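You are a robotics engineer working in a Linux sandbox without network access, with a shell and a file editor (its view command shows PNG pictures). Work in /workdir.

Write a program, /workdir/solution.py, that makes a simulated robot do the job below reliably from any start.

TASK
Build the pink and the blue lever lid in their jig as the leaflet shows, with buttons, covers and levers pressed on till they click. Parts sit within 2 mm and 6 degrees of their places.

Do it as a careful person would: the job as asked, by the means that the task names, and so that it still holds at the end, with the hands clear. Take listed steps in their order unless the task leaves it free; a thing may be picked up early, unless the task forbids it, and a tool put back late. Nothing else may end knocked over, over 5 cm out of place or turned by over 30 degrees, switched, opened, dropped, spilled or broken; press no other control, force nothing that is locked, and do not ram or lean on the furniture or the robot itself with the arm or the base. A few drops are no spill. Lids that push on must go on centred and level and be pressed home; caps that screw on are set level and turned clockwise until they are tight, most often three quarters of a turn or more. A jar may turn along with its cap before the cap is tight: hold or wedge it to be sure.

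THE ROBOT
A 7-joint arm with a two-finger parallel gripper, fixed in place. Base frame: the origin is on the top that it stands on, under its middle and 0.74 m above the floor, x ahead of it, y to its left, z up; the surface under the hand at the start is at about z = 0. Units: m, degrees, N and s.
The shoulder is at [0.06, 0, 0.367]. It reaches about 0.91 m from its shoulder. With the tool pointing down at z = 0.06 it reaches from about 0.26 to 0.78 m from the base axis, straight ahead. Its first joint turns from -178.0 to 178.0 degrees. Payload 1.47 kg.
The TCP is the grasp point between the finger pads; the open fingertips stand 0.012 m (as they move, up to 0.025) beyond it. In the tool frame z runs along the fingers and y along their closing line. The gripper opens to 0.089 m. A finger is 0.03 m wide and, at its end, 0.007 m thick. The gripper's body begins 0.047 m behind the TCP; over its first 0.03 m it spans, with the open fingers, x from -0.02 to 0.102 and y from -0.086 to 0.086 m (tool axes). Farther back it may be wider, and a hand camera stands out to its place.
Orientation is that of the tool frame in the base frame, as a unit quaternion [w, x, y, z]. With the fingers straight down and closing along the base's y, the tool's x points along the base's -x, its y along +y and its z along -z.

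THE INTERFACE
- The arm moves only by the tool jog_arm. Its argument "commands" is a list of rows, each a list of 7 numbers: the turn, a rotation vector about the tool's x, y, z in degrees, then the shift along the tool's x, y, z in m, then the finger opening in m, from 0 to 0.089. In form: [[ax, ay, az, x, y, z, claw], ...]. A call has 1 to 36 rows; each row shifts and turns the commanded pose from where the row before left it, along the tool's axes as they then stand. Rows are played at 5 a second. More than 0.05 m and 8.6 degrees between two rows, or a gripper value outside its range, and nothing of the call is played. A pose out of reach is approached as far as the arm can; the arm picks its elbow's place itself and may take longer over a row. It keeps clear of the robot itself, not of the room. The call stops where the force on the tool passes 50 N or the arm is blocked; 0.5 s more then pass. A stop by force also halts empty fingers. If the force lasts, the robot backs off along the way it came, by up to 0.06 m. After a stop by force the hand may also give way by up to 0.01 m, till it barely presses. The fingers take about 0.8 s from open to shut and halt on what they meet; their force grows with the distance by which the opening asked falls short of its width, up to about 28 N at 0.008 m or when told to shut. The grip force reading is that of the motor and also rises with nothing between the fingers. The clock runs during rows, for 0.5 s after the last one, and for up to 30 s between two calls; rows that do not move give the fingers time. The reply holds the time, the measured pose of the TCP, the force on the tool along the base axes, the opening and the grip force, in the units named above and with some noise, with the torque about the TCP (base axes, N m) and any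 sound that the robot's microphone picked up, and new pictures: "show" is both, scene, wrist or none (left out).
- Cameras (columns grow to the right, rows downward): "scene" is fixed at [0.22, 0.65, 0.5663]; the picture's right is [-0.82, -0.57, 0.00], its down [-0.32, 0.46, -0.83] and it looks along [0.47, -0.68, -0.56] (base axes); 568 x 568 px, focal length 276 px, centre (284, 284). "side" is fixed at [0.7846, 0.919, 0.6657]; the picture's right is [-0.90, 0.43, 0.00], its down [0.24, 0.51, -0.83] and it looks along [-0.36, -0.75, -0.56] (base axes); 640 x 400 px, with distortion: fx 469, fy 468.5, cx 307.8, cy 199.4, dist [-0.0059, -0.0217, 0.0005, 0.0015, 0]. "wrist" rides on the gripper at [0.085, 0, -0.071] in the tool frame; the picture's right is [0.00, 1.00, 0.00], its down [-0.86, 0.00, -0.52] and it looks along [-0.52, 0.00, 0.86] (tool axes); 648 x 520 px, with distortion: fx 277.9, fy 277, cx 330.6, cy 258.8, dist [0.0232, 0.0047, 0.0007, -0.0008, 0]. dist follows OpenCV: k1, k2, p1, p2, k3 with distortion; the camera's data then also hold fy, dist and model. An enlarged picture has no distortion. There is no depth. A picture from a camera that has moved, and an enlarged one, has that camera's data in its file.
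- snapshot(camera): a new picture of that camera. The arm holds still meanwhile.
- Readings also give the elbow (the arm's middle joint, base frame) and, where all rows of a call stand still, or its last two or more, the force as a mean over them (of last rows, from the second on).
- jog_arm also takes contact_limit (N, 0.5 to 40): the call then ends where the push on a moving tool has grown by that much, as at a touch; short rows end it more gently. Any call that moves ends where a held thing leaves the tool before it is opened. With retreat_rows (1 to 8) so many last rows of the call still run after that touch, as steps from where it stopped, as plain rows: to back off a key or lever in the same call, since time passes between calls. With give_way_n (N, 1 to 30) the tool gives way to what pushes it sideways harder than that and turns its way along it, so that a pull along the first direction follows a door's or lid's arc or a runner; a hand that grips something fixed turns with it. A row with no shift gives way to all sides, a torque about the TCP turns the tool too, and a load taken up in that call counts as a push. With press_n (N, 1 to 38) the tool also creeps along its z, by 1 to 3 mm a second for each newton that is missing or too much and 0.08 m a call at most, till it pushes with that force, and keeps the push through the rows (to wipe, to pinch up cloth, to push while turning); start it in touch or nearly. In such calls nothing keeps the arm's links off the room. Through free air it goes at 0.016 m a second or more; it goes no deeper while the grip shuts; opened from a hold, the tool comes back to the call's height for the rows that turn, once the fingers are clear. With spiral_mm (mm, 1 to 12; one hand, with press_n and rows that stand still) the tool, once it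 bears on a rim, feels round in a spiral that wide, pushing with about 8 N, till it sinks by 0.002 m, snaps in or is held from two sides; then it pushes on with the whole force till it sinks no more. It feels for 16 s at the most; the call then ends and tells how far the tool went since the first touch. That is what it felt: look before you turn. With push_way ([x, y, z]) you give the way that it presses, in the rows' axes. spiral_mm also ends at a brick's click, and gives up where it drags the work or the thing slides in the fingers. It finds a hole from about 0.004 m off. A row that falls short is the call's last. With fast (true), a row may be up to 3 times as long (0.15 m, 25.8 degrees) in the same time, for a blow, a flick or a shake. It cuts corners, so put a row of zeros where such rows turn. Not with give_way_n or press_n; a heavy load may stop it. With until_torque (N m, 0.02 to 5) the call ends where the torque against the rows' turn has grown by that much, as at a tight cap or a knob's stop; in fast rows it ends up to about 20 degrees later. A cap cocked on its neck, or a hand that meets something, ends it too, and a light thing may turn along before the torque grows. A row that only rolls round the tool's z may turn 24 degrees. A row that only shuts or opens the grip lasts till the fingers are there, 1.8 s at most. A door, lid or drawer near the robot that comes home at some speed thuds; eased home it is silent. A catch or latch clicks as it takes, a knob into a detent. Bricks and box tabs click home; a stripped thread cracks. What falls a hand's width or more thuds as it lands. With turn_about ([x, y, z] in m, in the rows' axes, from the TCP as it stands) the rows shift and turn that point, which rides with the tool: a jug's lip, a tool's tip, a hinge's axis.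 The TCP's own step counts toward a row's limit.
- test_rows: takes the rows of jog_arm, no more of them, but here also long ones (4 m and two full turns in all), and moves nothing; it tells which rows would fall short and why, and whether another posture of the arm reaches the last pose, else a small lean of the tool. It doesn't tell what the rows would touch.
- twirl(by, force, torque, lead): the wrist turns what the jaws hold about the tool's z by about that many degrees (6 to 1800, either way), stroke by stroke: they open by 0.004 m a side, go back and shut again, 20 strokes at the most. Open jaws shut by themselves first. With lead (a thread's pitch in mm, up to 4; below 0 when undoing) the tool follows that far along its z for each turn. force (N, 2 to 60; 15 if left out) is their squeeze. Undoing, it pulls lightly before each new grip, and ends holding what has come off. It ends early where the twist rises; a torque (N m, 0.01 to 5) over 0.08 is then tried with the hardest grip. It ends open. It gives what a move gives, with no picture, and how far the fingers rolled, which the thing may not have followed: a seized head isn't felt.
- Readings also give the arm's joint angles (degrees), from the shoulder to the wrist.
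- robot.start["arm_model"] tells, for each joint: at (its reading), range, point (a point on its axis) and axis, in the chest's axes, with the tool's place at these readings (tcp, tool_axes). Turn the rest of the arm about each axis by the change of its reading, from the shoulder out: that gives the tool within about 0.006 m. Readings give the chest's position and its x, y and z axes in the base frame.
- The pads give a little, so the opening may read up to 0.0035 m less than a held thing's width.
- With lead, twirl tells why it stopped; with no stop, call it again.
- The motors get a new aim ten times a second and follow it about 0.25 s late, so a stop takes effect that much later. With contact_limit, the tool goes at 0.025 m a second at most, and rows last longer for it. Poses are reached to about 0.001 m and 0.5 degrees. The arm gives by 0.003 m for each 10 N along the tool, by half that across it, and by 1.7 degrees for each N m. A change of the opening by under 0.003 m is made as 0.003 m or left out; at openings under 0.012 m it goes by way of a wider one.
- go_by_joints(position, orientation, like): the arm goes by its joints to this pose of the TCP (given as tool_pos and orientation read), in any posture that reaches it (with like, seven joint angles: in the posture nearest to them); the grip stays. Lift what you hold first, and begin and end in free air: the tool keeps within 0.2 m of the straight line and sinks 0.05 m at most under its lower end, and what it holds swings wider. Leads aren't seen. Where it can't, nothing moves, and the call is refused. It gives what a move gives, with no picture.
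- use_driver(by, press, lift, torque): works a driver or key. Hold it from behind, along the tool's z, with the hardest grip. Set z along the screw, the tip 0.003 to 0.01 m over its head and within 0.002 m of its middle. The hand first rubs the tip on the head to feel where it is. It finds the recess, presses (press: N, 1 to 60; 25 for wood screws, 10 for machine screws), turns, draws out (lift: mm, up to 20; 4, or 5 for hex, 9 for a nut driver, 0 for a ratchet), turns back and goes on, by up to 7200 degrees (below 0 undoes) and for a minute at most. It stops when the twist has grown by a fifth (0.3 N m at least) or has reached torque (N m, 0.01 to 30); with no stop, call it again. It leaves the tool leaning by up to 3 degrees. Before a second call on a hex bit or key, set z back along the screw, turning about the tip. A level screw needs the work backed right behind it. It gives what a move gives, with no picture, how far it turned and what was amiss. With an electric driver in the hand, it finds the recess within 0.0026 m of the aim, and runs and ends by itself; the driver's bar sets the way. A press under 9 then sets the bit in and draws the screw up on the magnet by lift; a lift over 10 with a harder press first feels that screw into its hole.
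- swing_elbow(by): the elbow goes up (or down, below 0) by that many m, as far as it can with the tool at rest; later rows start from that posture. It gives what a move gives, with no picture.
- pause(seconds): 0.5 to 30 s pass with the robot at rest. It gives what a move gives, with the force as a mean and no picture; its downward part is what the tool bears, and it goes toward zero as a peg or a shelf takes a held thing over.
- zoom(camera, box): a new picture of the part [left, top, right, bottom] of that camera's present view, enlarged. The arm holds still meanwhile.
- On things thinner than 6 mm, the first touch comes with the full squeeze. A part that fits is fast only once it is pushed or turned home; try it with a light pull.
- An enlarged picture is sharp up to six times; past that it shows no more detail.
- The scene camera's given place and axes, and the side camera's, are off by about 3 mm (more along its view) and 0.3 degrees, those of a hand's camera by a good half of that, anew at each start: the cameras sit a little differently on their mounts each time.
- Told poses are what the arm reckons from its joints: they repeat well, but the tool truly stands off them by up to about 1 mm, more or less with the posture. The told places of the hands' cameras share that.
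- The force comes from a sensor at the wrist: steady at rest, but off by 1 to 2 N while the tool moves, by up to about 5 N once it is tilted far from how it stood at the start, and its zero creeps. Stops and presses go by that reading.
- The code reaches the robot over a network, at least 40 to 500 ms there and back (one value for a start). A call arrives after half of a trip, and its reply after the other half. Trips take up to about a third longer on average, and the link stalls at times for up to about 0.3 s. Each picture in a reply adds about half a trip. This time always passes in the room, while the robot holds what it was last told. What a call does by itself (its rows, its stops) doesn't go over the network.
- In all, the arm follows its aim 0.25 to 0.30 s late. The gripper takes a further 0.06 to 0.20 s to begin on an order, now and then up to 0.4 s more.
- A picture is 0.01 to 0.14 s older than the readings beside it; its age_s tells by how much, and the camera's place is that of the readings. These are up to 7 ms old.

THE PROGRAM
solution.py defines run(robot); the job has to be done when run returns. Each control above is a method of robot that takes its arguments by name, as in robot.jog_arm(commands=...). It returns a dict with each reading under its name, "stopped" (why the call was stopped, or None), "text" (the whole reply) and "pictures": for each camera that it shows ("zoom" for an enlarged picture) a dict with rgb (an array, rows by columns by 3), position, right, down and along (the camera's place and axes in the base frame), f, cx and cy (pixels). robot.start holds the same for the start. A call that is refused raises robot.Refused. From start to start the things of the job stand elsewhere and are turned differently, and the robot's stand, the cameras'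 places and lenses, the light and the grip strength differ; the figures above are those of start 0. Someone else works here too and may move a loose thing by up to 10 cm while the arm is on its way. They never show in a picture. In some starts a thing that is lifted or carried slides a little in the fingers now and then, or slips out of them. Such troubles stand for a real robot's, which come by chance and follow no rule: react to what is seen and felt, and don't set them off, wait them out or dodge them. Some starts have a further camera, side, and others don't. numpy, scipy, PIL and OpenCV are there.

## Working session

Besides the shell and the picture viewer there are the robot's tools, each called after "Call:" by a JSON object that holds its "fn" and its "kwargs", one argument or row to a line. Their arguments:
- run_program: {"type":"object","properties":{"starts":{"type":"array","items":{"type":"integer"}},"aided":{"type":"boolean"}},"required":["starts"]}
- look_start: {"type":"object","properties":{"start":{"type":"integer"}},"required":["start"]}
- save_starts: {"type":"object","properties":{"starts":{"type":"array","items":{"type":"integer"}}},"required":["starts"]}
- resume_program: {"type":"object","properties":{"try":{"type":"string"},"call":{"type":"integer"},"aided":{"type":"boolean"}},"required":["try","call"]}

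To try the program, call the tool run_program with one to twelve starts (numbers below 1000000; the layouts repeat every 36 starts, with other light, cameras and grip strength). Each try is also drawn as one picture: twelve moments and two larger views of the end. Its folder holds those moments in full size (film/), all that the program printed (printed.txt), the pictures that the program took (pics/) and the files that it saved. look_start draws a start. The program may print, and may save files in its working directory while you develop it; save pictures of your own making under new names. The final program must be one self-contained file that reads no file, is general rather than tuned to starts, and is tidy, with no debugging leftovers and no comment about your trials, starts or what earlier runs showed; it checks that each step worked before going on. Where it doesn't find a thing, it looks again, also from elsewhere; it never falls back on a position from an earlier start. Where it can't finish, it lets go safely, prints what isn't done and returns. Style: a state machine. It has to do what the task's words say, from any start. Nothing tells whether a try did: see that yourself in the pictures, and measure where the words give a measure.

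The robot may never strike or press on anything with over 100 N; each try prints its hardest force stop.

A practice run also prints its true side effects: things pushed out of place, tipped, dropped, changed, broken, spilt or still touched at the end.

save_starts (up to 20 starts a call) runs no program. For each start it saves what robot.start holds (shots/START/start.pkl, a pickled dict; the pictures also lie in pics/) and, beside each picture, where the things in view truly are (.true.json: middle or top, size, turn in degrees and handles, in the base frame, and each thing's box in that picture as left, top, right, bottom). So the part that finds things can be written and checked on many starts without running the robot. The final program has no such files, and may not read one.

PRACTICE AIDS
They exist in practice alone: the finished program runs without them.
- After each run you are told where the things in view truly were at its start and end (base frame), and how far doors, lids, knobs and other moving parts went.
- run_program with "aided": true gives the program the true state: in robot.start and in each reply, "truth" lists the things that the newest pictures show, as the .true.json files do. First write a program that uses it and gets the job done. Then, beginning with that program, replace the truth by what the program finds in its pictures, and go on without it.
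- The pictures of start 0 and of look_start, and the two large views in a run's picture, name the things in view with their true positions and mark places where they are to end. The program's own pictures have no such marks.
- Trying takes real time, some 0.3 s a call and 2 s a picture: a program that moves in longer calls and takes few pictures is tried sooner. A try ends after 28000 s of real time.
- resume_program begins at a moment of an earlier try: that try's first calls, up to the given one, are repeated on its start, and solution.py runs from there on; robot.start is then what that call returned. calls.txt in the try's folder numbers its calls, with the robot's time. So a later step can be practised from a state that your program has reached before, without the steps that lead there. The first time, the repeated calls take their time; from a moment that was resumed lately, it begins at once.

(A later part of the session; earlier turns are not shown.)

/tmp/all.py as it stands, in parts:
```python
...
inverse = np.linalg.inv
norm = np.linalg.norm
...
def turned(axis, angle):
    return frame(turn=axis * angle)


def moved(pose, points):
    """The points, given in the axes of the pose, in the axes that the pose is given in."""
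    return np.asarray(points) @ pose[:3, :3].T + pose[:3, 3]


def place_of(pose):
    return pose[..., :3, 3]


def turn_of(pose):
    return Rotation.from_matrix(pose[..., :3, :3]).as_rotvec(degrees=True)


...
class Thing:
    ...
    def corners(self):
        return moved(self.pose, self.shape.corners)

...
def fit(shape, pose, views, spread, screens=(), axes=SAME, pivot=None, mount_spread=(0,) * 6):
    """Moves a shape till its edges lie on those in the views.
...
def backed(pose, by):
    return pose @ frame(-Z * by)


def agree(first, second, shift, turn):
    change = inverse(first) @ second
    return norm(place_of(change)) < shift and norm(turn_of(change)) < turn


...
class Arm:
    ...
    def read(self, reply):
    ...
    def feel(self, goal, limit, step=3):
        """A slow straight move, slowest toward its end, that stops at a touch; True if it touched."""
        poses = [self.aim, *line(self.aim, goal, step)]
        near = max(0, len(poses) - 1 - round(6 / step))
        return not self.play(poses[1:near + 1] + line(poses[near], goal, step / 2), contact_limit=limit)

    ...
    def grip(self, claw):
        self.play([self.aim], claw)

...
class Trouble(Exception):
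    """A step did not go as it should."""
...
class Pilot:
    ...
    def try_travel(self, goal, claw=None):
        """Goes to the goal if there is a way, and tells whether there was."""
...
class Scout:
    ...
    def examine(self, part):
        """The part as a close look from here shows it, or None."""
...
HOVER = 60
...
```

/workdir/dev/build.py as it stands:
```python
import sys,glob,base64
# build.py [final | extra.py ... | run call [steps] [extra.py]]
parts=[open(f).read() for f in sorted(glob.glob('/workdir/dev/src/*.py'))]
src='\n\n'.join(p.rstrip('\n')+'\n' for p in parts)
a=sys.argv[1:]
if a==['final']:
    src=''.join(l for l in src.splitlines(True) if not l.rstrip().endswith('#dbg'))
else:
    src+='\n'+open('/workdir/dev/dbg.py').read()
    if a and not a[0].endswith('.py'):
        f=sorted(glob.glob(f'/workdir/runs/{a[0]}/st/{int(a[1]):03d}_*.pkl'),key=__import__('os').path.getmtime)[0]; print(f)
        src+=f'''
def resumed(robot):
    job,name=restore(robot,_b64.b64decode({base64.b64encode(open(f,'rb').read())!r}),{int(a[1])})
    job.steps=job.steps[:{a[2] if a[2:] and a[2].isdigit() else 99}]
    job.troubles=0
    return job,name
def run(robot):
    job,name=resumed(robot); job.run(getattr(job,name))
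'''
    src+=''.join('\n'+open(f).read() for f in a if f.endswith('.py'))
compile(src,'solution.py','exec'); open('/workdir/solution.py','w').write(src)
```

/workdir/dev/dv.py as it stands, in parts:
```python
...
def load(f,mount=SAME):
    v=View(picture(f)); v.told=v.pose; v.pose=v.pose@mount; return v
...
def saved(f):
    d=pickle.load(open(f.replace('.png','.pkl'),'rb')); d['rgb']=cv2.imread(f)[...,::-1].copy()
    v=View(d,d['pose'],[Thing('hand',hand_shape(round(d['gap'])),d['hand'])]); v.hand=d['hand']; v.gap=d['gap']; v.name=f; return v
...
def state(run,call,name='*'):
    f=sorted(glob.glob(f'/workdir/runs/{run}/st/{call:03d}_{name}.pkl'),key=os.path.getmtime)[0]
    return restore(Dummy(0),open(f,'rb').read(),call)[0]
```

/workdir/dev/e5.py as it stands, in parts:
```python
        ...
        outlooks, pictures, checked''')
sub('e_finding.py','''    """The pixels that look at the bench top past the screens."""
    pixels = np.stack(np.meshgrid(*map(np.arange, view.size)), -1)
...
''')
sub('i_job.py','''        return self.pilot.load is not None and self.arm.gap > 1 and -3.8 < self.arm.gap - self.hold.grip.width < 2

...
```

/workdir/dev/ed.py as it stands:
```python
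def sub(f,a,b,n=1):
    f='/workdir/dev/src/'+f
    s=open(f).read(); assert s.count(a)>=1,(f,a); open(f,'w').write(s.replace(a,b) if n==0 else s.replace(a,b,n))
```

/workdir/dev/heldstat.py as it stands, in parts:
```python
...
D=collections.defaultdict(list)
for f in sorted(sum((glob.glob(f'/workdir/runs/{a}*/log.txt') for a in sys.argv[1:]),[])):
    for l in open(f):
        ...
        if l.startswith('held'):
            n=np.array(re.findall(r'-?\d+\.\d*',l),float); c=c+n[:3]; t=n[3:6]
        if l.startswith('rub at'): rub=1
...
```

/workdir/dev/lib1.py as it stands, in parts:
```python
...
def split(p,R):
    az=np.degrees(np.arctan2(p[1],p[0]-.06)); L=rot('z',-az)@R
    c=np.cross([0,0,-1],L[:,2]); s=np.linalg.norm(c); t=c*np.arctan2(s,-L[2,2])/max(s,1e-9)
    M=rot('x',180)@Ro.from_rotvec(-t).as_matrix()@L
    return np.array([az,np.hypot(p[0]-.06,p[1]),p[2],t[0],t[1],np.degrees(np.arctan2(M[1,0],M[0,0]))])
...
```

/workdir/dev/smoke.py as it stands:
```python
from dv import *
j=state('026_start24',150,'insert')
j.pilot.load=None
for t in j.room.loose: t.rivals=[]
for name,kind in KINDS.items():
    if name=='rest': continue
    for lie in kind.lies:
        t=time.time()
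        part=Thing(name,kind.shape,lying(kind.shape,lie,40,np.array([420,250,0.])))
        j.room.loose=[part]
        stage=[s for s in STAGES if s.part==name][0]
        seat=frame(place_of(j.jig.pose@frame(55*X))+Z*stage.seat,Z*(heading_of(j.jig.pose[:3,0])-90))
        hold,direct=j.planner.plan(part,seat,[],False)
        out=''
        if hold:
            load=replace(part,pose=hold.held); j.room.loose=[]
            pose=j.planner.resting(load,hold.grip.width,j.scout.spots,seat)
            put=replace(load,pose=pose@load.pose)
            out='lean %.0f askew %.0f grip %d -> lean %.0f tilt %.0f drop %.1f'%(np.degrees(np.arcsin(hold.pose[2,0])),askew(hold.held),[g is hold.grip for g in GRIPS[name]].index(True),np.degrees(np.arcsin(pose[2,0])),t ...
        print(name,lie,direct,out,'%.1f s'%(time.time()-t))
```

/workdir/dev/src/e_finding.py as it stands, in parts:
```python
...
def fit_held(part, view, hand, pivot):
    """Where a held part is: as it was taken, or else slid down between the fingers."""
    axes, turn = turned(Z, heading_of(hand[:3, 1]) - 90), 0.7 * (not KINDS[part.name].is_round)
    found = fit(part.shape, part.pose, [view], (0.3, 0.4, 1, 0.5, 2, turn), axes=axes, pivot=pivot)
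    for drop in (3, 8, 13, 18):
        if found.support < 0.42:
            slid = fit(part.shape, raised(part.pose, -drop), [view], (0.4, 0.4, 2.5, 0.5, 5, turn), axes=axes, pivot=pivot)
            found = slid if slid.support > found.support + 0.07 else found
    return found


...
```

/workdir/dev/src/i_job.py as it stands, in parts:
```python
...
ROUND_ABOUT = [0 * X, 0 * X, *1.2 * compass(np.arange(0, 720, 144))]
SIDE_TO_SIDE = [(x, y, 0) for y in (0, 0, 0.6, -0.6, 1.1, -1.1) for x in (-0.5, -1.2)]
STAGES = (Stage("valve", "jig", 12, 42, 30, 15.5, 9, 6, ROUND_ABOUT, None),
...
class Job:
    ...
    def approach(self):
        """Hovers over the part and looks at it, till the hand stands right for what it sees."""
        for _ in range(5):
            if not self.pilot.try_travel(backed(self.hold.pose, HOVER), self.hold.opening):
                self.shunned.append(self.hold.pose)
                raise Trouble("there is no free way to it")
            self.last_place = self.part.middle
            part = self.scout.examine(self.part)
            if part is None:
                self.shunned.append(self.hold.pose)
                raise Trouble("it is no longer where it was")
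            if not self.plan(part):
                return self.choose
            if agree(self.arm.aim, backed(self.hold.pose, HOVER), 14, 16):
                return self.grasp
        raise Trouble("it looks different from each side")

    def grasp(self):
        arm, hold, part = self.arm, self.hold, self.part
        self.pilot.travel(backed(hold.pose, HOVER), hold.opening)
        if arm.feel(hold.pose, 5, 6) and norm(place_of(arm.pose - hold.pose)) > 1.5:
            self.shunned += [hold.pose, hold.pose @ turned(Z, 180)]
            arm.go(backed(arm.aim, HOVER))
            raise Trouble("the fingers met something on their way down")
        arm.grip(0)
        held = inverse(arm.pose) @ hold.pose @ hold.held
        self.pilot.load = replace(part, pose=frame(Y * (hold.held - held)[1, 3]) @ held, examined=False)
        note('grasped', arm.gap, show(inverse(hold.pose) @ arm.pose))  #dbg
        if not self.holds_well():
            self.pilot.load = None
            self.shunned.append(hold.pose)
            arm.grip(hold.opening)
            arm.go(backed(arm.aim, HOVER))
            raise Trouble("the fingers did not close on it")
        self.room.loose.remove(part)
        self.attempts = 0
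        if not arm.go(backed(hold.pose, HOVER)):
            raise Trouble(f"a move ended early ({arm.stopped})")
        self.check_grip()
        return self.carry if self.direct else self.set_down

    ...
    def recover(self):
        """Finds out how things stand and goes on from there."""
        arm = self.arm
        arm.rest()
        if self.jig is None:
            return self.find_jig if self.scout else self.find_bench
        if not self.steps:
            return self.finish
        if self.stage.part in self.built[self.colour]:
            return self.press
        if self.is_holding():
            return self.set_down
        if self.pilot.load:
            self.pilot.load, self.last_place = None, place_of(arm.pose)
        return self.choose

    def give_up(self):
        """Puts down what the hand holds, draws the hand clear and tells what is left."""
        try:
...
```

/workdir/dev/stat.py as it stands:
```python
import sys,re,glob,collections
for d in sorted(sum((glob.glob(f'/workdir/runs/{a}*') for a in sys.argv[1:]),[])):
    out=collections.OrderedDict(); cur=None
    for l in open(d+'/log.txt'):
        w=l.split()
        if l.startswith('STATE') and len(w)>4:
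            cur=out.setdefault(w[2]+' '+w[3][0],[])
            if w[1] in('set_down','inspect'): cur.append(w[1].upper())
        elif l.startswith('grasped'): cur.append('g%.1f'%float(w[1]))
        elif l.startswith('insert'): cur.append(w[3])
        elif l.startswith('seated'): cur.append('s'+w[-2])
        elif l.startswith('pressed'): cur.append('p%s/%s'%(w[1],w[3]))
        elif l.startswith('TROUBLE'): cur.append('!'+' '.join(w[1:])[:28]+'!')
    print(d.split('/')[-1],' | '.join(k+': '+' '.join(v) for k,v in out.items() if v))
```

```bash
cd /workdir/dev; grep -h -A12 "^hook at" ../runs/02[4-9]*/log.txt ../runs/03*/log.txt | grep -E "^(hook|insert)" | sed -e 's/  */ /g' -e 's/\[ /[/g' | python3 -c "
import sys,re,numpy as np
R=[]
for l in sys.stdin:
    n=[float(x) for x in re.findall(r'-?\d+\.?\d*',l)]
    if l.startswith('hook'): h=n
    elif h: R.append(h[:3]+n[:2]); h=None
R=np.array(R); ok=R[:,4]<63.8
for a in range(5): print('attempt',a,(R[:,3]==a).sum(),'ok',(ok&(R[:,3]==a)).sum())
for lo in np.arange(-2.5,1.6,0.4):
    m=(R[:,1]>=lo)&(R[:,1]<lo+.4); print('x %.1f'%lo,m.sum(),(m&~ok).sum())
print(R[~ok].round(1).tolist())
"
```

```text
attempt 0 58 ok 44
attempt 1 14 ok 14
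attempt 2 0 ok 0
attempt 3 0 ok 0
attempt 4 0 ok 0
x -2.5 0 0
x -2.1 1 0
x -1.7 1 0
x -1.3 11 1
x -0.9 19 5
x -0.5 22 2
x -0.1 12 3
x 0.3 6 3
x 0.7 0 0
x 1.1 0 0
x 1.5 0 0
[[10.0, 0.5, 0.5, 0.0, 76.5], [8.5, 0.6, -0.4, 0.0, 75.1], [9.6, -0.3, 1.0, 0.0, 76.1], [8.5, -0.7, -0.7, 0.0, 75.0], [8.5, -0.3, -0.2, 0.0, 75.0], [8.6, -0.7, 0.9, 0.0, 75.0], [7.6, 0.2, 0.0, 0.0, 74.1], [3.9, -1.1, 0.8, 0.0, 70.3], [8.9, -0.6, -0.4, 0.0, 75.4], [5.7, -0.0, 0.2, 0.0, 72.2], [7.6, -0.9, 0.4, 0.0, 74.0], [9.2, -0.1, 0.3, 0.0, 75.9], [8.1, -0.8, -0.7, 0.0, 74.6], [4.9, 0.5, 0.7, 0.0, 71.4]]
```

```bash
cd /workdir/dev; python3 - <<'E'
from ed import sub
sub('e_finding.py','(0.3, 0.4, 1, 0.5, 2, turn)','(0.4, 0.4, 0.05, 0.5, 2, turn)')
sub('i_job.py','for x in (-0.5, -1.2)]','for x in (-1.1, -0.4)]')
sub('i_job.py','''            if not self.pilot.try_travel(backed(self.hold.pose, HOVER), self.hold.opening):
                self.shunned.append(self.hold.pose)
                raise Trouble("there is no free way to it")
            self.last_place = self.part.middle
            part = self.scout.examine(self.part)
            if part is None:
                self.shunned.append(self.hold.pose)
                raise Trouble("it is no longer where it was")
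''','''            hover = backed(self.hold.pose, HOVER)
            if not (self.pilot.try_travel(hover, self.hold.opening) and agree(self.arm.pose, hover, 5, 5)):
                raise Trouble("there is no free way to it")
            self.last_place = self.part.middle
            part = self.scout.examine(self.part)
            if part is None:
                raise Trouble("it is no longer where it was")
''')
sub('i_job.py','''        if arm.feel(hold.pose, 5, 6) and norm(place_of(arm.pose - hold.pose)) > 1.5:
            self.shunned += [hold.pose, hold.pose @ turned(Z, 180)]
''','''        touched = arm.feel(hold.pose, 5, 6)
        if norm(place_of(arm.pose - hold.pose)) > (1.5 if touched else 3):
            self.shunned.append(hold.pose @ turned(Z, 180))
''')
sub('i_job.py','''            self.pilot.load = None
            self.shunned.append(hold.pose)
''','''            self.pilot.load = None
''')
sub('i_job.py','''            self.pilot.load, self.last_place = None, place_of(arm.pose)
        return self.choose
''','''            self.pilot.load, self.last_place = None, place_of(arm.pose)
        elif self.hold:
            self.shunned.append(self.hold.pose)
        return self.choose
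''')
E
cat > heldre.py <<'E'
# re-run fit_held on logged line_up states
from dv import *
import re,collections
D=collections.defaultdict(list)
for d in sorted(sum((glob.glob(f'/workdir/runs/{a}*') for a in sys.argv[1:]),[])):
    L=open(d+'/log.txt').read().split('\n'); first=False
    for i,l in enumerate(L):
        if l.startswith('grasped'): first=True
        if l.startswith('STATE line_up') and first:
            first=False; call=int(l.split()[-1]); vn=[int(x.split()[1]) for x in L[i:i+5] if 'view' in x]
            hl=[x for x in L[i:i+6] if x.startswith('held')]
            if not vn or not hl: continue
            job=state(d.split('/')[-1],call,'line_up'); v=saved(f'{d}/v{vn[0]:03d}.png'); load=job.pilot.load
            held=replace(load,pose=v.hand@load.pose); c=job.hold.grip.centre
            f=fit_held(held,v,v.hand,c)
            D[load.name].append([*(moved(inverse(v.hand)@f.pose,c)-moved(load.pose,c)),turn_of(inverse(v.hand)@f.pose@inverse(load.pose))[1],f.support,*[float(x) for x in re.findall(r'-?\d+\.\d*',hl[0])][::2]])
for p,r in D.items():
    r=np.array(r); print(p,len(r),'mean',r.mean(0),'sd',r.std(0)); print('   big',r[(abs(r[:,:3])>0.9).any(1)].round(1).tolist())
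E
python3 heldre.py 035 030 2>&1 | cut -c1-330
```

```text
valve 22 mean [ 0.1 -0.1 -0.  -0.4  0.5  0.2 -0.1 -0.4  0.5] sd [0.3 0.3 0.  0.2 0.  0.2 0.3 0.2 0. ]
   big []
seal 22 mean [-0.1 -0.   0.   0.4  0.4 -0.2  0.1  0.3  0.4] sd [0.3 0.2 0.  0.4 0.1 0.4 0.6 0.5 0.1]
   big []
stopper 21 mean [-0.1 -0.1 -0.1 -0.4  0.5 -0.  -0.2 -0.3  0.5] sd [0.4 0.3 0.3 0.2 0.  0.2 0.4 0.2 0. ]
   big [[-0.1, -0.4, -1.6, -0.6, 0.6, -0.2, -1.5, -0.7, 0.6], [-1.4, -0.0, -0.0, -0.7, 0.5, -0.7, -0.8, 0.0, 0.5]]
spring 19 mean [ 0.1 -0.  -0.  -1.9  0.5 -0.2  0.3 -1.8  0.5] sd [0.3 0.3 0.  0.9 0.  0.3 0.4 0.9 0. ]
   big []
button 18 mean [-0.1 -0.  -0.   0.1  0.5 -0.1  0.   0.1  0.5] sd [0.2 0.2 0.  0.1 0.1 0.3 0.4 0.2 0. ]
   big []
cover 16 mean [-0.2 -0.   0.2  0.1  0.5 -0.3  0.4 -0.2  0.5] sd [0.3 0.3 0.4 0.3 0.  0.2 0.3 0.2 0.1]
   big [[-0.3, 0.4, 0.9, -0.2, 0.6, -0.2, 0.9, -0.2, 0.6], [-0.7, -0.1, 1.0, -0.2, 0.4, -0.6, 0.9, -0.1, 0.4], [-0.5, -0.0, 1.0, -0.2, 0.5, -0.4, 0.9, -0.2, 0.4]]
lever 16 mean [-0.1 -0.   0.  -0.1  0.5 -0.   0.  -0.3  0.5] sd [0.3 0.3 0.  0.7 0.1 0.3 0.6 1.1 0.1]
   big []
```

```bash
cd /workdir/dev; python3 - <<'E'
from ed import sub
sub('e_finding.py','''    found = fit(part.shape, part.pose, [view], (0.4, 0.4, 0.05, 0.5, 2, turn), axes=axes, pivot=pivot)
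''','''    sag = 1 if np.ptp(part.shape.corners[:, 1]) > 40 else 0  # only a wide part's size in the picture tells its height well
    found = fit(part.shape, part.pose, [view], (0.4, 0.4, sag, 0.5, 2, turn), axes=axes, pivot=pivot)
''')
E
python3 smoke.py | wc -l; python3 build.py
```

```text
38
```

Call:
{"fn": "run_program", "kwargs": {
  "starts": [32,36,37,38,39,40,41,42,43,44,45,46]
}}

```text
start 32: the program ran to its end; ended at 858 s after 520 calls; force stops 0; side effects: none; picture: runs/036_start32/film.png
truly, at the start (base frame, m): lid valve middle [0.54, 0.195, 0.023], turned -44.0 degrees; valve seal middle [0.516, 0.348, 0.006], turned -11.0 degrees; lid stopper middle [0.625, 0.507, 0.012], turned -84.0 degrees; valve spring middle [0.584, 0.247, 0.008], turned 135.0 degrees; lid valve middle [0.348, -0.151, 0.023], turned 121.0 degrees; valve seal middle [0.154, -0.084, 0.006], turned -54.0 degrees; lid stopper middle [0.271, -0.036, 0.012], turned -123.0 degrees; valve spring middle [0.377, -0.002, 0.008], turned -48.0 degrees; valve button middle [0.591, 0.305, 0.006], turned 18.0 degrees; lid cover middle [0.463, 0.13, 0.014], turned -152.0 degrees; lid lever middle [0.737, 0.404, 0.005], turned 121.0 degrees; valve button middle [0.423, 0.009, 0.006], turned 67.0 degrees; lid cover middle [0.207, 0.109, 0.014], turned -176.0 degrees; lid lever middle [0.382, 0.139, 0.005], turned -144.0 degrees; leaflet middle [0.595, -0.002, 0.133], turned -133.0 degrees
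truly, at the end (base frame, m): lid valve middle [0.41, 0.248, 0.035], turned -35.0 degrees; valve seal middle [0.41, 0.248, 0.022], turned -17.0 degrees; lid stopper middle [0.41, 0.248, 0.032], turned -70.0 degrees; valve spring middle [0.333, 0.17, 0.041], turned 144.0 degrees; lid valve middle [0.332, 0.17, 0.035], turned 177.0 degrees; valve seal middle [0.332, 0.17, 0.022], turned -116.0 degrees; lid stopper middle [0.332, 0.17, 0.032], turned -79.0 degrees; valve button middle [0.332, 0.17, 0.056], turned 22.0 degrees; lid cover middle [0.411, 0.247, 0.052], turned -44.0 degrees; lid lever middle [0.396, 0.262, 0.063], turned -44.0 degrees; valve button middle [0.41, 0.248, 0.056], turned 96.0 degrees; lid cover middle [0.334, 0.169, 0.052], turned -45.0 degrees; lid lever middle [0.382, 0.139, 0.005], turned -144.0 degrees; leaflet middle [0.595, -0.002, 0.133], turned -133.0 degrees
stopper of the blue lid: there is no free way to it
lever of the blue lid: the hand cannot get at it
lever of the blue lid: the hand cannot get at it
lever of the blue lid: the hand cannot get at it
lever of the blue lid: the hand cannot get at it
lever of the blue lid: the hand cannot get at it
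lever of the blue lid: the hand cannot get at it
lever of the blue lid: the hand cannot get at it
Not done: lever of the blue lid

start 36: the program ran to its end; ended at 818 s after 534 calls; force stops 0; side effects: none; picture: runs/036_start36/film.png
truly, at the start (base frame, m): lid valve middle [0.65, 0.378, 0.023], turned -139.0 degrees; valve seal middle [0.38, 0.101, 0.006], turned 64.0 degrees; lid stopper middle [0.519, 0.257, 0.012], turned 29.0 degrees; valve spring middle [0.729, 0.387, 0.008], turned 50.0 degrees; lid valve middle [0.511, 0.139, 0.023], turned -179.0 degrees; valve seal middle [0.432, 0.152, 0.006], turned -2.0 degrees; lid stopper middle [0.333, -0.265, 0.012], turned -71.0 degrees; valve button middle [0.484, 0.306, 0.006], turned 60.0 degrees; lid cover middle [0.762, 0.223, 0.014], turned -172.0 degrees; lid lever middle [0.555, 0.38, 0.005], turned -49.0 degrees; valve button middle [0.439, 0.02, 0.006], turned -149.0 degrees; lid cover middle [0.323, -0.031, 0.014], turned 142.0 degrees; lid lever middle [0.466, 0.062, 0.005], turned -44.0 degrees
truly, at the end (base frame, m): lid valve middle [0.332, 0.17, 0.035], turned -147.0 degrees; valve seal middle [0.332, 0.17, 0.022], turned 76.0 degrees; lid stopper middle [0.41, 0.248, 0.032], turned 32.0 degrees; valve spring middle [0.333, 0.17, 0.041], turned -139.0 degrees; lid valve middle [0.41, 0.248, 0.035], turned -163.0 degrees; valve seal middle [0.41, 0.248, 0.022], turned 11.0 degrees; lid stopper middle [0.333, 0.17, 0.032], turned 3.0 degrees; valve button middle [0.41, 0.248, 0.056], turned 51.0 degrees; lid cover middle [0.411, 0.247, 0.052], turned -45.0 degrees; lid lever middle [0.396, 0.262, 0.063], turned -45.0 degrees; valve button middle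 [0.332, 0.17, 0.056], turned -123.0 degrees; lid cover middle [0.334, 0.169, 0.052], turned -45.0 degrees; lid lever middle [0.319, 0.184, 0.063], turned -45.0 degrees; leaflet middle [0.593, -0.013, 0.133], turned -135.0 degrees
spring of the blue lid: a move ended early (the held thing left the tool; the commanded pose is now the measured one)
spring of the blue lid: it looks different from each side
Both lids are built.

start 37: the program ran to its end; ended at 713 s after 455 calls; force stops 0; side effects: none; picture: runs/036_start37/film.png
truly, at the start (base frame, m): lid valve middle [0.403, 0.577, 0.023], turned 159.0 degrees; valve seal middle [0.423, 0.427, 0.006], turned 51.0 degrees; lid stopper middle [0.341, 0.461, 0.012], turned -25.0 degrees; valve spring middle [0.442, 0.711, 0.008], turned -91.0 degrees; lid valve middle [0.339, 0.203, 0.023], turned 123.0 degrees; valve seal middle [0.347, 0.013, 0.006], turned -146.0 degrees; lid stopper middle [0.43, 0.247, 0.012], turned 110.0 degrees; valve spring middle [0.412, 0.328, 0.008], turned -145.0 degrees; valve button middle [0.32, 0.601, 0.006], turned -166.0 degrees; lid cover middle [0.141, 0.633, 0.014], turned 80.0 degrees; lid lever middle [0.238, 0.539, 0.005], turned 115.0 degrees; valve button middle [0.556, -0.01, 0.006], turned 137.0 degrees; lid cover middle [0.254, 0.075, 0.014], turned 21.0 degrees; lid lever middle [0.444, 0.035, 0.008], turned -83.0 degrees
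truly, at the end (base frame, m): lid valve middle [0.264, 0.305, 0.035], turned 159.0 degrees; valve seal middle [0.264, 0.416, 0.022], turned 62.0 degrees; lid stopper middle [0.265, 0.416, 0.032], turned -14.0 degrees; valve spring middle [0.264, 0.306, 0.041], turned -173.0 degrees; lid valve middle [0.264, 0.416, 0.035], turned 155.0 degrees; valve seal middle [0.264, 0.305, 0.022], turned -97.0 degrees; lid stopper middle [0.264, 0.306, 0.032], turned 131.0 degrees; valve spring middle [0.264, 0.416, 0.041], turned -120.0 degrees; valve button middle [0.264, 0.416, 0.056], turned -163.0 degrees; lid cover middle [0.267, 0.416, 0.052], turned 1.0 degrees; lid lever middle [0.245, 0.415, 0.063], turned 1.0 degrees; valve button middle [0.264, 0.305, 0.056], turned -163.0 degrees; lid cover middle [0.266, 0.306, 0.052], turned 1.0 degrees; lid lever middle [0.245, 0.305, 0.063], turned 2.0 degrees; leaflet middle [0.578, 0.398, 0.133], turned -90.0 degrees
Both lids are built.

start 38: the program ran to its end; ended at 788 s after 458 calls; force stops 0; side effects: none; picture: runs/036_start38/film.png
truly, at the start (base frame, m): lid valve middle [0.69, 0.204, 0.023], turned 62.0 degrees; valve seal middle [0.377, 0.192, 0.006], turned -124.0 degrees; lid stopper middle [0.597, 0.29, 0.012], turned -170.0 degrees; valve spring middle [0.567, -0.03, 0.008], turned -35.0 degrees; lid valve middle [0.441, -0.087, 0.023], turned 110.0 degrees; valve seal middle [0.506, -0.038, 0.006], turned -163.0 degrees; lid stopper middle [0.388, -0.184, 0.012], turned 161.0 degrees; valve spring middle [0.363, -0.115, 0.008], turned 15.0 degrees; valve button middle [0.609, 0.073, 0.006], turned -57.0 degrees; lid cover middle [0.756, 0.005, 0.014], turned -109.0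 degrees; lid lever middle [0.472, 0.129, 0.005], turned 69.0 degrees; valve button middle [0.295, -0.383, 0.006], turned -139.0 degrees; lid cover middle [0.306, -0.267, 0.014], turned 143.0 degrees; lid lever middle [0.261, -0.318, 0.018], turned -45.0 degrees; leaflet middle [0.593, -0.225, 0.133], turned -135.0 degrees
truly, at the end (base frame, m): lid valve middle [0.332, -0.042, 0.035], turned 34.0 degrees; valve seal middle [0.332, -0.042, 0.022], turned -171.0 degrees; lid stopper middle [0.41, 0.036, 0.032], turned 164.0 degrees; valve spring middle [0.333, -0.042, 0.041], turned -45.0 degrees; lid valve middle [0.41, 0.035, 0.035], turned 122.0 degrees; valve seal middle [0.41, 0.035, 0.022], turned -149.0 degrees; lid stopper middle [0.332, -0.042, 0.032], turned -175.0 degrees; valve spring middle [0.411, 0.036, 0.041], turned 34.0 degrees; valve button middle [0.41, 0.035, 0.056], turned -64.0 degrees; lid cover middle [0.412, 0.034, 0.052], turned -45.0 degrees; lid lever middle [0.397, 0.05, 0.063], turned -45.0 degrees; valve button middle [0.332, -0.042, 0.056], turned -95.0 degrees; lid cover middle [0.334, -0.043, 0.052], turned -45.0 degrees; lid lever middle [0.319, -0.028, 0.063], turned -45.0 degrees; leaflet middle [0.593, -0.225, 0.133], turned -135.0 degrees
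valve of the pink lid: the fingers did not close on it
Both lids are built.

start 39: the program ran to its end; ended at 655 s after 451 calls; force stops 0; side effects: none; picture: runs/036_start39/film.png
truly, at the start (base frame, m): lid valve middle [0.654, 0.371, 0.023], turned -8.0 degrees; valve seal middle [0.522, 0.195, 0.006], turned 137.0 degrees; lid stopper middle [0.564, 0.04, 0.012], turned 2.0 degrees; valve spring middle [0.622, 0.14, 0.008], turned -156.0 degrees; lid valve middle [0.509, -0.031, 0.023], turned 104.0 degrees; valve seal middle [0.438, -0.169, 0.006], turned 13.0 degrees; lid stopper middle [0.374, -0.123, 0.012], turned -46.0 degrees; valve spring middle [0.279, 0.043, 0.008], turned -74.0 degrees; valve button middle [0.845, 0.064, 0.006], turned 88.0 degrees; lid cover middle [0.558, 0.307, 0.014], turned -76.0 degrees; lid lever middle [0.734, 0.212, 0.005], turned -3.0 degrees; lid cover middle [0.381, -0.253, 0.014], turned -109.0 degrees; lid lever middle [0.343, -0.347, 0.005], turned 150.0 degrees
truly, at the end (base frame, m): lid valve middle [0.368, -0.006, 0.035], turned -45.0 degrees; valve seal middle [0.445, 0.071, 0.022], turned 116.0 degrees; lid stopper middle [0.445, 0.072, 0.032], turned 1.0 degrees; valve spring middle [0.368, -0.006, 0.041], turned -170.0 degrees; lid valve middle [0.445, 0.071, 0.035], turned 110.0 degrees; valve seal middle [0.368, -0.007, 0.022], turned 36.0 degrees; lid stopper middle [0.367, -0.006, 0.032], turned -32.0 degrees; valve spring middle [0.446, 0.072, 0.041], turned -89.0 degrees; valve button middle [0.445, 0.071, 0.056], turned 49.0 degrees; lid cover middle [0.447, 0.07, 0.052], turned -45.0 degrees; lid lever middle [0.432, 0.086, 0.063], turned -45.0 degrees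; lid cover middle [0.369, -0.008, 0.052], turned -45.0 degrees; lid lever middle [0.354, 0.007, 0.063], turned -45.0 degrees; leaflet middle [0.679, -0.141, 0.133], turned -136.0 degrees
Both lids are built.

start 40: the program ran to its end; ended at 653 s after 446 calls; force stops 0; side effects: none; picture: runs/036_start40/film.png
truly, at the start (base frame, m): lid valve middle [0.367, -0.339, 0.023], turned -120.0 degrees; valve seal middle [0.444, -0.061, 0.006], turned 158.0 degrees; lid stopper middle [0.474, -0.331, 0.012], turned -103.0 degrees; valve spring middle [0.478, -0.259, 0.008], turned -40.0 degrees; lid valve middle [0.104, -0.164, 0.023], turned 121.0 degrees; valve seal middle [0.267, -0.304, 0.006], turned -123.0 degrees; lid stopper middle [0.193, -0.324, 0.012], turned -170.0 degrees; valve spring middle [0.124, -0.225, 0.008], turned 92.0 degrees; valve button middle [0.751, -0.306, 0.006], turned -37.0 degrees; lid cover middle [0.59, -0.201, 0.014], turned -44.0 degrees; lid lever middle [0.265, -0.368, 0.005], turned 75.0 degrees; valve button middle [0.08, -0.288, 0.006], turned -13.0 degrees; lid cover middle [0.097, -0.352, 0.014], turned -175.0 degrees; lid lever middle [0.019, -0.393, 0.006], turned -110.0 degrees; leaflet middle [0.31, -0.529, 0.133], turned 180.0 degrees
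truly, at the end (base frame, m): lid valve middle [0.365, -0.215, 0.035], turned -115.0 degrees; valve seal middle [0.255, -0.215, 0.022], turned 111.0 degrees; lid stopper middle [0.366, -0.215, 0.032], turned -106.0 degrees; valve spring middle [0.365, -0.214, 0.041], turned -42.0 degrees; lid valve middle [0.255, -0.215, 0.035], turned 141.0 degrees; valve seal middle [0.365, -0.214, 0.022], turned -107.0 degrees; lid stopper middle [0.256, -0.214, 0.032], turned -150.0 degrees; valve spring middle [0.255, -0.215, 0.041], turned 116.0 degrees; valve button middle [0.255, -0.215, 0.056], turned -61.0 degrees; lid cover middle [0.366, -0.217, 0.052], turned -90.0 degrees; lid lever middle [0.366, -0.195, 0.063], turned -90.0 degrees; valve button middle [0.365, -0.215, 0.056], turned 35.0 degrees; lid cover middle [0.256, -0.216, 0.052], turned -90.0 degrees; lid lever middle [0.256, -0.195, 0.063], turned -90.0 degrees; leaflet middle [0.31, -0.529, 0.133], turned 180.0 degrees
Both lids are built.

start 41: the program ran to its end; ended at 734 s after 553 calls; force stops 2, the hardest at 53 N; side effects: none; picture: runs/036_start41/film.png
truly, at the start (base frame, m): lid valve middle [0.365, 0.22, 0.023], turned 42.0 degrees; valve seal middle [0.536, 0.145, 0.006], turned -20.0 degrees; lid stopper middle [0.398, -0.064, 0.012], turned 55.0 degrees; valve spring middle [0.452, -0.007, 0.008], turned 163.0 degrees; lid valve middle [0.173, -0.104, 0.023], turned -86.0 degrees; valve seal middle [0.336, -0.027, 0.006], turned 8.0 degrees; lid stopper middle [0.29, -0.141, 0.012], turned -13.0 degrees; valve spring middle [0.185, 0.079, 0.008], turned -149.0 degrees; valve button middle [0.493, 0.349, 0.006], turned -165.0 degrees; lid cover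 middle [0.607, 0.375, 0.014], turned 110.0 degrees; lid lever middle [0.479, 0.379, 0.01], turned -58.0 degrees; lid cover middle [0.448, 0.092, 0.014], turned -17.0 degrees; lid lever middle [0.192, -0.321, 0.005], turned -147.0 degrees
truly, at the end (base frame, m): lid valve middle [0.339, 0.107, 0.035], turned 19.0 degrees; valve seal middle [0.339, 0.106, 0.022], turned -23.0 degrees; lid stopper middle [0.339, 0.107, 0.032], turned 90.0 degrees; valve spring middle [0.262, 0.029, 0.041], turned 163.0 degrees; lid valve middle [0.262, 0.029, 0.035], turned -52.0 degrees; valve seal middle [0.262, 0.029, 0.022], turned -32.0 degrees; lid stopper middle [0.262, 0.029, 0.032], turned 21.0 degrees; lid cover middle [0.34, 0.106, 0.052], turned -45.0 degrees; lid lever middle [0.325, 0.121, 0.063], turned -45.0 degrees; lid cover middle [0.264, 0.028, 0.052], turned -44.0 degrees; lid lever middle [0.248, 0.043, 0.063], turned -44.0 degrees; leaflet middle [0.522, -0.155, 0.133], turned -135.0 degrees
seal of the pink lid: the fingers did not close on it
seal of the pink lid: it is no longer where it was
cover of the blue lid: it did not click
Both lids are built.

start 42: the program ran to its end; ended at 760 s after 469 calls; force stops 0; side effects: none; picture: runs/036_start42/film.png
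truly, at the start (base frame, m): lid valve middle [0.579, 0.233, 0.023], turned -22.0 degrees; valve seal middle [0.436, 0.236, 0.006], turned -145.0 degrees; lid stopper middle [0.522, 0.026, 0.012], turned -147.0 degrees; valve spring middle [0.579, 0.159, 0.008], turned -153.0 degrees; lid valve middle [0.314, -0.232, 0.023], turned -59.0 degrees; valve seal middle [0.239, -0.059, 0.006], turned -128.0 degrees; lid stopper middle [0.377, -0.321, 0.012], turned -161.0 degrees; valve spring middle [0.356, -0.168, 0.008], turned -123.0 degrees; valve button middle [0.734, 0.11, 0.006], turned -35.0 degrees; lid cover middle [0.484, 0.35, 0.014], turned -76.0 degrees; lid lever middle [0.695, 0.256, 0.005], turned 108.0 degrees; valve button middle [0.38, -0.131, 0.006], turned 77.0 degrees; lid cover middle [0.43, -0.045, 0.014], turned 110.0 degrees; lid lever middle [0.272, -0.198, 0.006], turned -139.0 degrees; leaflet middle [0.604, -0.105, 0.133], turned -135.0 degrees
truly, at the end (base frame, m): lid valve middle [0.41, 0.107, 0.035], turned -29.0 degrees; valve seal middle [0.41, 0.107, 0.022], turned -164.0 degrees; lid stopper middle [0.41, 0.107, 0.032], turned -135.0 degrees; valve spring middle [0.41, 0.107, 0.041], turned -161.0 degrees; lid valve middle [0.332, 0.028, 0.035], turned -14.0 degrees; valve seal middle [0.332, 0.028, 0.022], turned -104.0 degrees; lid stopper middle [0.332, 0.029, 0.032], turned -108.0 degrees; valve spring middle [0.333, 0.029, 0.041], turned -86.0 degrees; valve button middle [0.332, 0.028, 0.056], turned -35.0 degrees; lid cover middle [0.412, 0.106, 0.052], turned -45.0 degrees; lid lever middle [0.396, 0.121, 0.063], turned -45.0 degrees; valve button middle [0.41, 0.107, 0.056], turned 115.0 degrees; lid cover middle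 [0.333, 0.028, 0.052], turned -46.0 degrees; lid lever middle [0.318, 0.043, 0.063], turned -45.0 degrees; leaflet middle [0.604, -0.105, 0.133], turned -135.0 degrees
Both lids are built.

start 43: the program ran to its end; ended at 943 s after 595 calls; force stops 2, the hardest at 55 N; side effects: none; picture: runs/036_start43/film.png
truly, at the start (base frame, m): lid valve middle [0.373, 0.147, 0.023], turned 64.0 degrees; valve seal middle [0.583, 0.342, 0.006], turned 141.0 degrees; lid stopper middle [0.522, 0.074, 0.012], turned 179.0 degrees; valve spring middle [0.467, 0.3, 0.008], turned -32.0 degrees; lid valve middle [0.373, -0.132, 0.023], turned -71.0 degrees; valve seal middle [0.308, -0.433, 0.006], turned -81.0 degrees; lid stopper middle [0.428, -0.035, 0.012], turned 8.0 degrees; valve spring middle [0.324, -0.19, 0.008], turned 166.0 degrees; valve button middle [0.436, 0.106, 0.006], turned -81.0 degrees; lid cover middle [0.732, 0.007, 0.014], turned -169.0 degrees; lid lever middle [0.666, 0.171, 0.005], turned -121.0 degrees; valve button middle [0.189, -0.051, 0.006], turned 112.0 degrees; lid cover middle [0.234, -0.172, 0.014], turned -46.0 degrees; lid lever middle [0.273, -0.329, 0.005], turned 79.0 degrees; leaflet middle [0.522, -0.225, 0.133], turned -135.0 degrees
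truly, at the end (base frame, m): lid valve middle [0.262, -0.042, 0.035], turned 25.0 degrees; valve seal middle [0.262, -0.042, 0.022], turned 144.0 degrees; lid stopper middle [0.339, 0.036, 0.032], turned 174.0 degrees; valve spring middle [0.262, -0.042, 0.041], turned -33.0 degrees; lid valve middle [0.339, 0.036, 0.035], turned -47.0 degrees; valve seal middle [0.339, 0.036, 0.022], turned -13.0 degrees; lid stopper middle [0.262, -0.042, 0.032], turned 3.0 degrees; valve spring middle [0.339, 0.036, 0.041], turned -157.0 degrees; valve button middle [0.262, -0.042, 0.056], turned -110.0 degrees; lid cover middle [0.341, 0.035, 0.052], turned -45.0 degrees; lid lever middle [0.325, 0.05, 0.063], turned -45.0 degrees; valve button middle [0.339, 0.036, 0.056], turned 169.0 degrees; lid cover middle [0.263, -0.043, 0.052], turned -45.0 degrees; lid lever middle [0.248, -0.028, 0.063], turned -45.0 degrees; leaflet middle [0.522, -0.225, 0.133], turned -135.0 degrees
spring of the blue lid: the fingers did not close on it
spring of the blue lid: it is no longer where it was
cover of the pink lid: a move ended early (the held thing left the tool; the commanded pose is now the measured one)
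lever of the blue lid: it did not click
lever of the blue lid: it did not click
Both lids are built.

start 44: the program ran to its end; ended at 712 s after 489 calls; force stops 0; side effects: none; picture: runs/036_start44/film.png
truly, at the start (base frame, m): lid valve middle [0.358, 0.602, 0.023], turned -167.0 degrees; valve seal middle [0.425, 0.696, 0.006], turned 65.0 degrees; lid stopper middle [0.521, 0.515, 0.012], turned 168.0 degrees; valve spring middle [0.459, 0.496, 0.008], turned -137.0 degrees; lid valve middle [0.282, 0.004, 0.023], turned 82.0 degrees; valve seal middle [0.383, 0.266, 0.006], turned -24.0 degrees; lid stopper middle [0.411, 0.177, 0.012], turned 158.0 degrees; valve spring middle [0.353, 0.13, 0.008], turned -167.0 degrees; valve button middle [0.224, 0.46, 0.006], turned 103.0 degrees; lid cover middle [0.269, 0.599, 0.014], turned 142.0 degrees; lid lever middle [0.365, 0.453, 0.005], turned -167.0 degrees; valve button middle [0.424, 0.07, 0.006], turned -15.0 degrees; lid cover middle [0.521, -0.116, 0.014], turned -105.0 degrees; lid lever middle [0.309, 0.085, 0.005], turned -165.0 degrees; leaflet middle [0.572, 0.233, 0.133], turned -90.0 degrees
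truly, at the end (base frame, m): lid valve middle [0.264, 0.206, 0.035], turned 170.0 degrees; valve seal middle [0.264, 0.205, 0.022], turned 103.0 degrees; lid stopper middle [0.264, 0.316, 0.032], turned -179.0 degrees; valve spring middle [0.264, 0.206, 0.041], turned -151.0 degrees; lid valve middle [0.264, 0.316, 0.035], turned 139.0 degrees; valve seal middle [0.265, 0.315, 0.022], turned -6.0 degrees; lid stopper middle [0.264, 0.206, 0.032], turned 180.0 degrees; valve spring middle [0.264, 0.315, 0.041], turned -130.0 degrees; valve button middle [0.264, 0.316, 0.056], turned 86.0 degrees; lid cover middle [0.266, 0.316, 0.052], turned 0.0 degrees; lid lever middle [0.245, 0.316, 0.063], turned 0.0 degrees; valve button middle [0.264, 0.206, 0.056], turned 14.0 degrees; lid cover middle [0.266, 0.206, 0.052], turned 1.0 degrees; lid lever middle [0.245, 0.206, 0.063], turned 1.0 degrees; leaflet middle [0.572, 0.233, 0.133], turned -90.0 degrees
Both lids are built.

start 45: the program ran to its end; ended at 796 s after 427 calls; force stops 1, the hardest at 50 N; side effects: none; picture: runs/036_start45/film.png
truly, at the start (base frame, m): lid valve middle [0.676, 0.349, 0.023], turned -96.0 degrees; valve seal middle [0.716, 0.218, 0.006], turned 79.0 degrees; lid stopper middle [0.525, 0.32, 0.012], turned 41.0 degrees; valve spring middle [0.571, -0.041, 0.008], turned -177.0 degrees; lid valve middle [0.386, -0.227, 0.023], turned 110.0 degrees; valve seal middle [0.477, -0.017, 0.006], turned -46.0 degrees; lid stopper middle [0.555, 0.024, 0.012], turned 149.0 degrees; valve button middle [0.522, 0.203, 0.006], turned 103.0 degrees; lid cover middle [0.632, 0.107, 0.014], turned 7.0 degrees; lid lever middle [0.771, 0.076, 0.005],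 turned -69.0 degrees; valve button middle [0.379, -0.166, 0.006], turned -106.0 degrees; lid cover middle [0.405, -0.091, 0.014], turned 141.0 degrees; lid lever middle [0.255, -0.314, 0.005], turned -147.0 degrees; leaflet middle [0.603, -0.215, 0.133], turned -135.0 degrees
truly, at the end (base frame, m): lid valve middle [0.368, -0.007, 0.035], turned -137.0 degrees; valve seal middle [0.368, -0.007, 0.022], turned 58.0 degrees; lid stopper middle [0.445, 0.071, 0.032], turned 18.0 degrees; valve spring middle [0.445, 0.071, 0.041], turned -163.0 degrees; lid valve middle [0.445, 0.071, 0.035], turned 154.0 degrees; valve seal middle [0.445, 0.071, 0.022], turned -39.0 degrees; lid stopper middle [0.368, -0.006, 0.032], turned 143.0 degrees; valve button middle [0.368, -0.007, 0.056], turned 75.0 degrees; lid cover middle [0.447, 0.07, 0.052], turned -45.0 degrees; lid lever middle [0.432, 0.085, 0.063], turned -45.0 degrees; valve button middle [0.445, 0.071, 0.056], turned -74.0 degrees; lid cover middle [0.369, -0.008, 0.052], turned -45.0 degrees; lid lever middle [0.354, 0.007, 0.063], turned -45.0 degrees; leaflet middle [0.603, -0.215, 0.133], turned -135.0 degrees
Both lids are built.

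start 46: the program ran to its end; ended at 719 s after 510 calls; force stops 0; side effects: none; picture: runs/036_start46/film.png
truly, at the start (base frame, m): lid valve middle [0.515, 0.377, 0.023], turned -57.0 degrees; valve seal middle [0.426, 0.246, 0.006], turned -69.0 degrees; lid stopper middle [0.364, 0.454, 0.012], turned 151.0 degrees; valve spring middle [0.573, 0.357, 0.008], turned 161.0 degrees; lid valve middle [0.263, -0.182, 0.023], turned 19.0 degrees; valve seal middle [0.382, 0.045, 0.006], turned -163.0 degrees; lid stopper middle [0.353, 0.124, 0.012], turned -6.0 degrees; valve spring middle [0.162, 0.012, 0.008], turned -156.0 degrees; valve button middle [0.503, 0.282, 0.006], turned 57.0 degrees; lid cover middle [0.732, 0.321, 0.014], turned 89.0 degrees; lid lever middle [0.598, 0.481, 0.005], turned 14.0 degrees; lid cover middle [0.274, 0.009, 0.014], turned 42.0 degrees; lid lever middle [0.226, -0.07, 0.018], turned -45.0 degrees; leaflet middle [0.561, 0.023, 0.133], turned -134.0 degrees
truly, at the end (base frame, m): lid valve middle [0.375, 0.283, 0.035], turned -58.0 degrees; valve seal middle [0.375, 0.283, 0.022], turned -66.0 degrees; lid stopper middle [0.375, 0.284, 0.032], turned 139.0 degrees; valve spring middle [0.375, 0.283, 0.041], turned 177.0 degrees; valve seal middle [0.297, 0.205, 0.022], turned -125.0 degrees; lid stopper middle [0.297, 0.205, 0.032], turned 9.0 degrees; valve spring middle [0.296, 0.205, 0.041], turned -89.0 degrees; valve button middle [0.375, 0.283, 0.056], turned 60.0 degrees; lid cover middle [0.376, 0.282, 0.052], turned -46.0 degrees; lid lever middle [0.361, 0.298, 0.063], turned -46.0 degrees; lid cover middle [0.298, 0.204, 0.052], turned -45.0 degrees; lid lever middle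 [0.283, 0.219, 0.063], turned -44.0 degrees; leaflet middle [0.561, 0.023, 0.133], turned -134.0 degrees
spring of the blue lid: the fingers did not close on it
spring of the blue lid: it is no longer where it was
Both lids are built.
```

```bash
cd /workdir/dev; python3 stat.py 036 | sed -e 's/ s0\.[4-9][0-9]//g' -e 's/ g[0-9.]*//g' | cut -c1-700
```

```text
036_start32 valve p: 12.2 | valve b: 11.4 | seal p: 15.7 | seal b: SET_DOWN 15.9 | stopper p: 20.0 | stopper b: !there is no free way to it! 19.6 | spring p: 39.2 | spring b: 38.7 | button p: 50.8 p1/12.3 | button b: 51.6 p1/22.9 | cover p: 39.6 p1/16.6 | cover b: 39.6 p1/20.4 | lever p: SET_DOWN 62.1 p1/15.4 | lever b: !the hand cannotet at it! !the hand cannotet at it! INSPECT !the hand cannotet at it! !the hand cannotet at it! INSPECT !the hand cannotet at it! INSPECT !the hand cannotet at it! INSPECT !the hand cannotet at it!
036_start36 valve p: 12.3 | valve b: 11.9 | seal p: 18.2 | seal b: 15.8 | stopper p: 19.7 | stopper b: 19.9 | spring p: 39.5 | spring b: SET_DOWN !a move ended early (the held! !it looks different from each! SET_DOWN 39.5 | button p: 51.4 p1/29.1 | button b: 50.9 p1/22.4 | cover p: SET_DOWN 39.4 p1/20.1 | cover b: 39.3 p1/23.1 | lever p: 62.7 p1/22.5 | lever b: 74.9 62.7 p1/27.5
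036_start37 valve p: 12.4 | valve b: 12.3 | seal p: 18.9 | seal b: 18.4 | stopper p: 19.6 | stopper b: 19.8 | spring p: 38.8 | spring b: SET_DOWN 38.8 | button p: 51.5 p1/12.8 | button b: 51.0 p1/15.3 | cover p: 39.2 p1/24.8 | cover b: 39.5 p1/19.0 | lever p: 62.4 p1/23.2 | lever b: SET_DOWN 62.3 p1/27.6
036_start38 valve p: !the fingers did not close on! 12.2 | valve b: 12.2 | seal p: 15.9 | seal b: 16.1 | stopper p: 19.8 | stopper b: 19.8 | spring p: 39.1 | spring b: 39.2 | button p: 51.4 p1/26.8 | button b: 51.6 p1/19.2 | cover p: 39.9 p1/13.7 | cover b: 39.9 p1/0.2 | lever p: 75.2 74.7 74.3 62.2 p1/18.1 | lever b: 62.2 p1/23.9
036_start39 valve p: 12.0 | valve b: 12.0 | seal p: 17.9 | seal b: 15.7 | stopper p: 19.5 | stopper b: 19.5 | spring p: 39.2 | spring b: 39.1 | button p: SET_DOWN 51.0 p1/19.4 | button b: 51.2 p1/28.8 | cover p: 39.4 p1/24.1 | cover b: 39.1 p1/21.3 | lever p: 62.8 p1/20.6 | lever b: 61.7 p1/17.7
036_start40 valve p: 11.8 | valve b: 11.6 | seal p: 16.0 | seal b: 16.1 | stopper p: 19.4 | stopper b: 19.5 | spring p: 38.6 | spring b: 39.2 | button p: 50.8 p1/18.3 | button b: 51.0 p1/15.6 | cover p: 39.3 p1/18.3 | cover b: 39.4 p1/21.9 | lever p: 62.3 p1/17.4 | lever b: SET_DOWN 61.2 p1/26.4
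036_start41 valve p: 11.9 | valve b: 12.1 | seal p: !the fingers did not close on! !it is no longer where it was! 16.4 | seal b: 48.1 41.9 18.0 | stopper p: 20.0 | stopper b: 20.0 | spring p: 39.6 | spring b: 40.0 | button p: 51.0 p1/18.1 | button b: INSPECT SET_DOWN INSPECT 50.0 p1/4.6 | cover p: 39.8 p1/23.9 | cover b: 40.6 s0.37 p0/6.9 !it did not click! p1/13.7 | lever p: 62.1 p1/22.7 | lever b: SET_DOWN 59.4 p1/27.9
036_start42 valve p: 11.6 | valve b: 11.5 | seal p: 15.9 | seal b: 15.9 | stopper p: 19.8 | stopper b: 19.9 | spring p: 39.0 | spring b: 38.4 | button p: 51.4 p1/21.2 | button b: SET_DOWN 51.1 p1/16.1 | cover p: 39.3 p1/22.0 | cover b: 39.4 p1/24.0 | lever p: 62.1 p1/27.7 | lever b: 62.0 p1/24.6
036_start43 valve p: 11.8 | valve b: 12.1 | seal p: 18.1 | seal b: 16.5 | stopper p: 19.7 | stopper b: 19.8 | spring p: 38.7 | spring b: !the fingers did not close on! !it is no longer where it was! 38.8 | button p: SET_DOWN 50.9 p1/18.3 | button b: 51.4 p1/21.6 | cover p: !a move ended early (the held! SET_DOWN SET_DOWN SET_DOWN 39.5 p1/21.8 | cover b: 40.0 p1/19.6 | lever p: 62.3 p1/15.6 | lever b: SET_DOWN 61.3 p0/5.1 !it did not click! p0/8.9 !it did not click! p1/29.2
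036_start44 valve p: 11.7 | valve b: 11.7 | seal p: 16.6 | seal b: SET_DOWN 15.6 | stopper p: 19.7 | stopper b: 19.9 | spring p: 38.5 | spring b: 38.7 | button p: 51.3 p1/15.6 | button b: 51.7 p1/25.9 | cover p: 39.3 p1/16.6 | cover b: 39.4 p1/15.6 | lever p: 62.4 p1/24.3 | lever b: 62.5 p1/27.2
036_start45 valve p: 11.7 | valve b: 11.7 | seal p: 20.1 | seal b: 16.3 | stopper p: 19.8 | stopper b: 19.7 | spring p: 39.8 | spring b: 39.5 | button p: 50.3 p1/12.1 | button b: 51.3 p1/29.9 | cover p: 39.5 p1/12.8 | cover b: 39.4 p1/20.4 | lever p: 61.8 p1/26.4 | lever b: 62.9 p1/26.6
036_start46 valve p: 12.0 | valve b: 12.6 | seal p: 16.1 | seal b: 16.7 | stopper p: 19.8 | stopper b: 20.0 | spring p: 38.7 | spring b: SET_DOWN !the fingers did not close on! !it is no longer where it was! 39.6 | button p: 50.7 p1/26.5 | button b: SET_DOWN 51.4 p1/18.5 | cover p: 39.5 p1/16.9 | cover b: 40.0 p1/19.1 | lever p: 62.9 p1/23.0 | lever b: 61.9 p1/15.7
```

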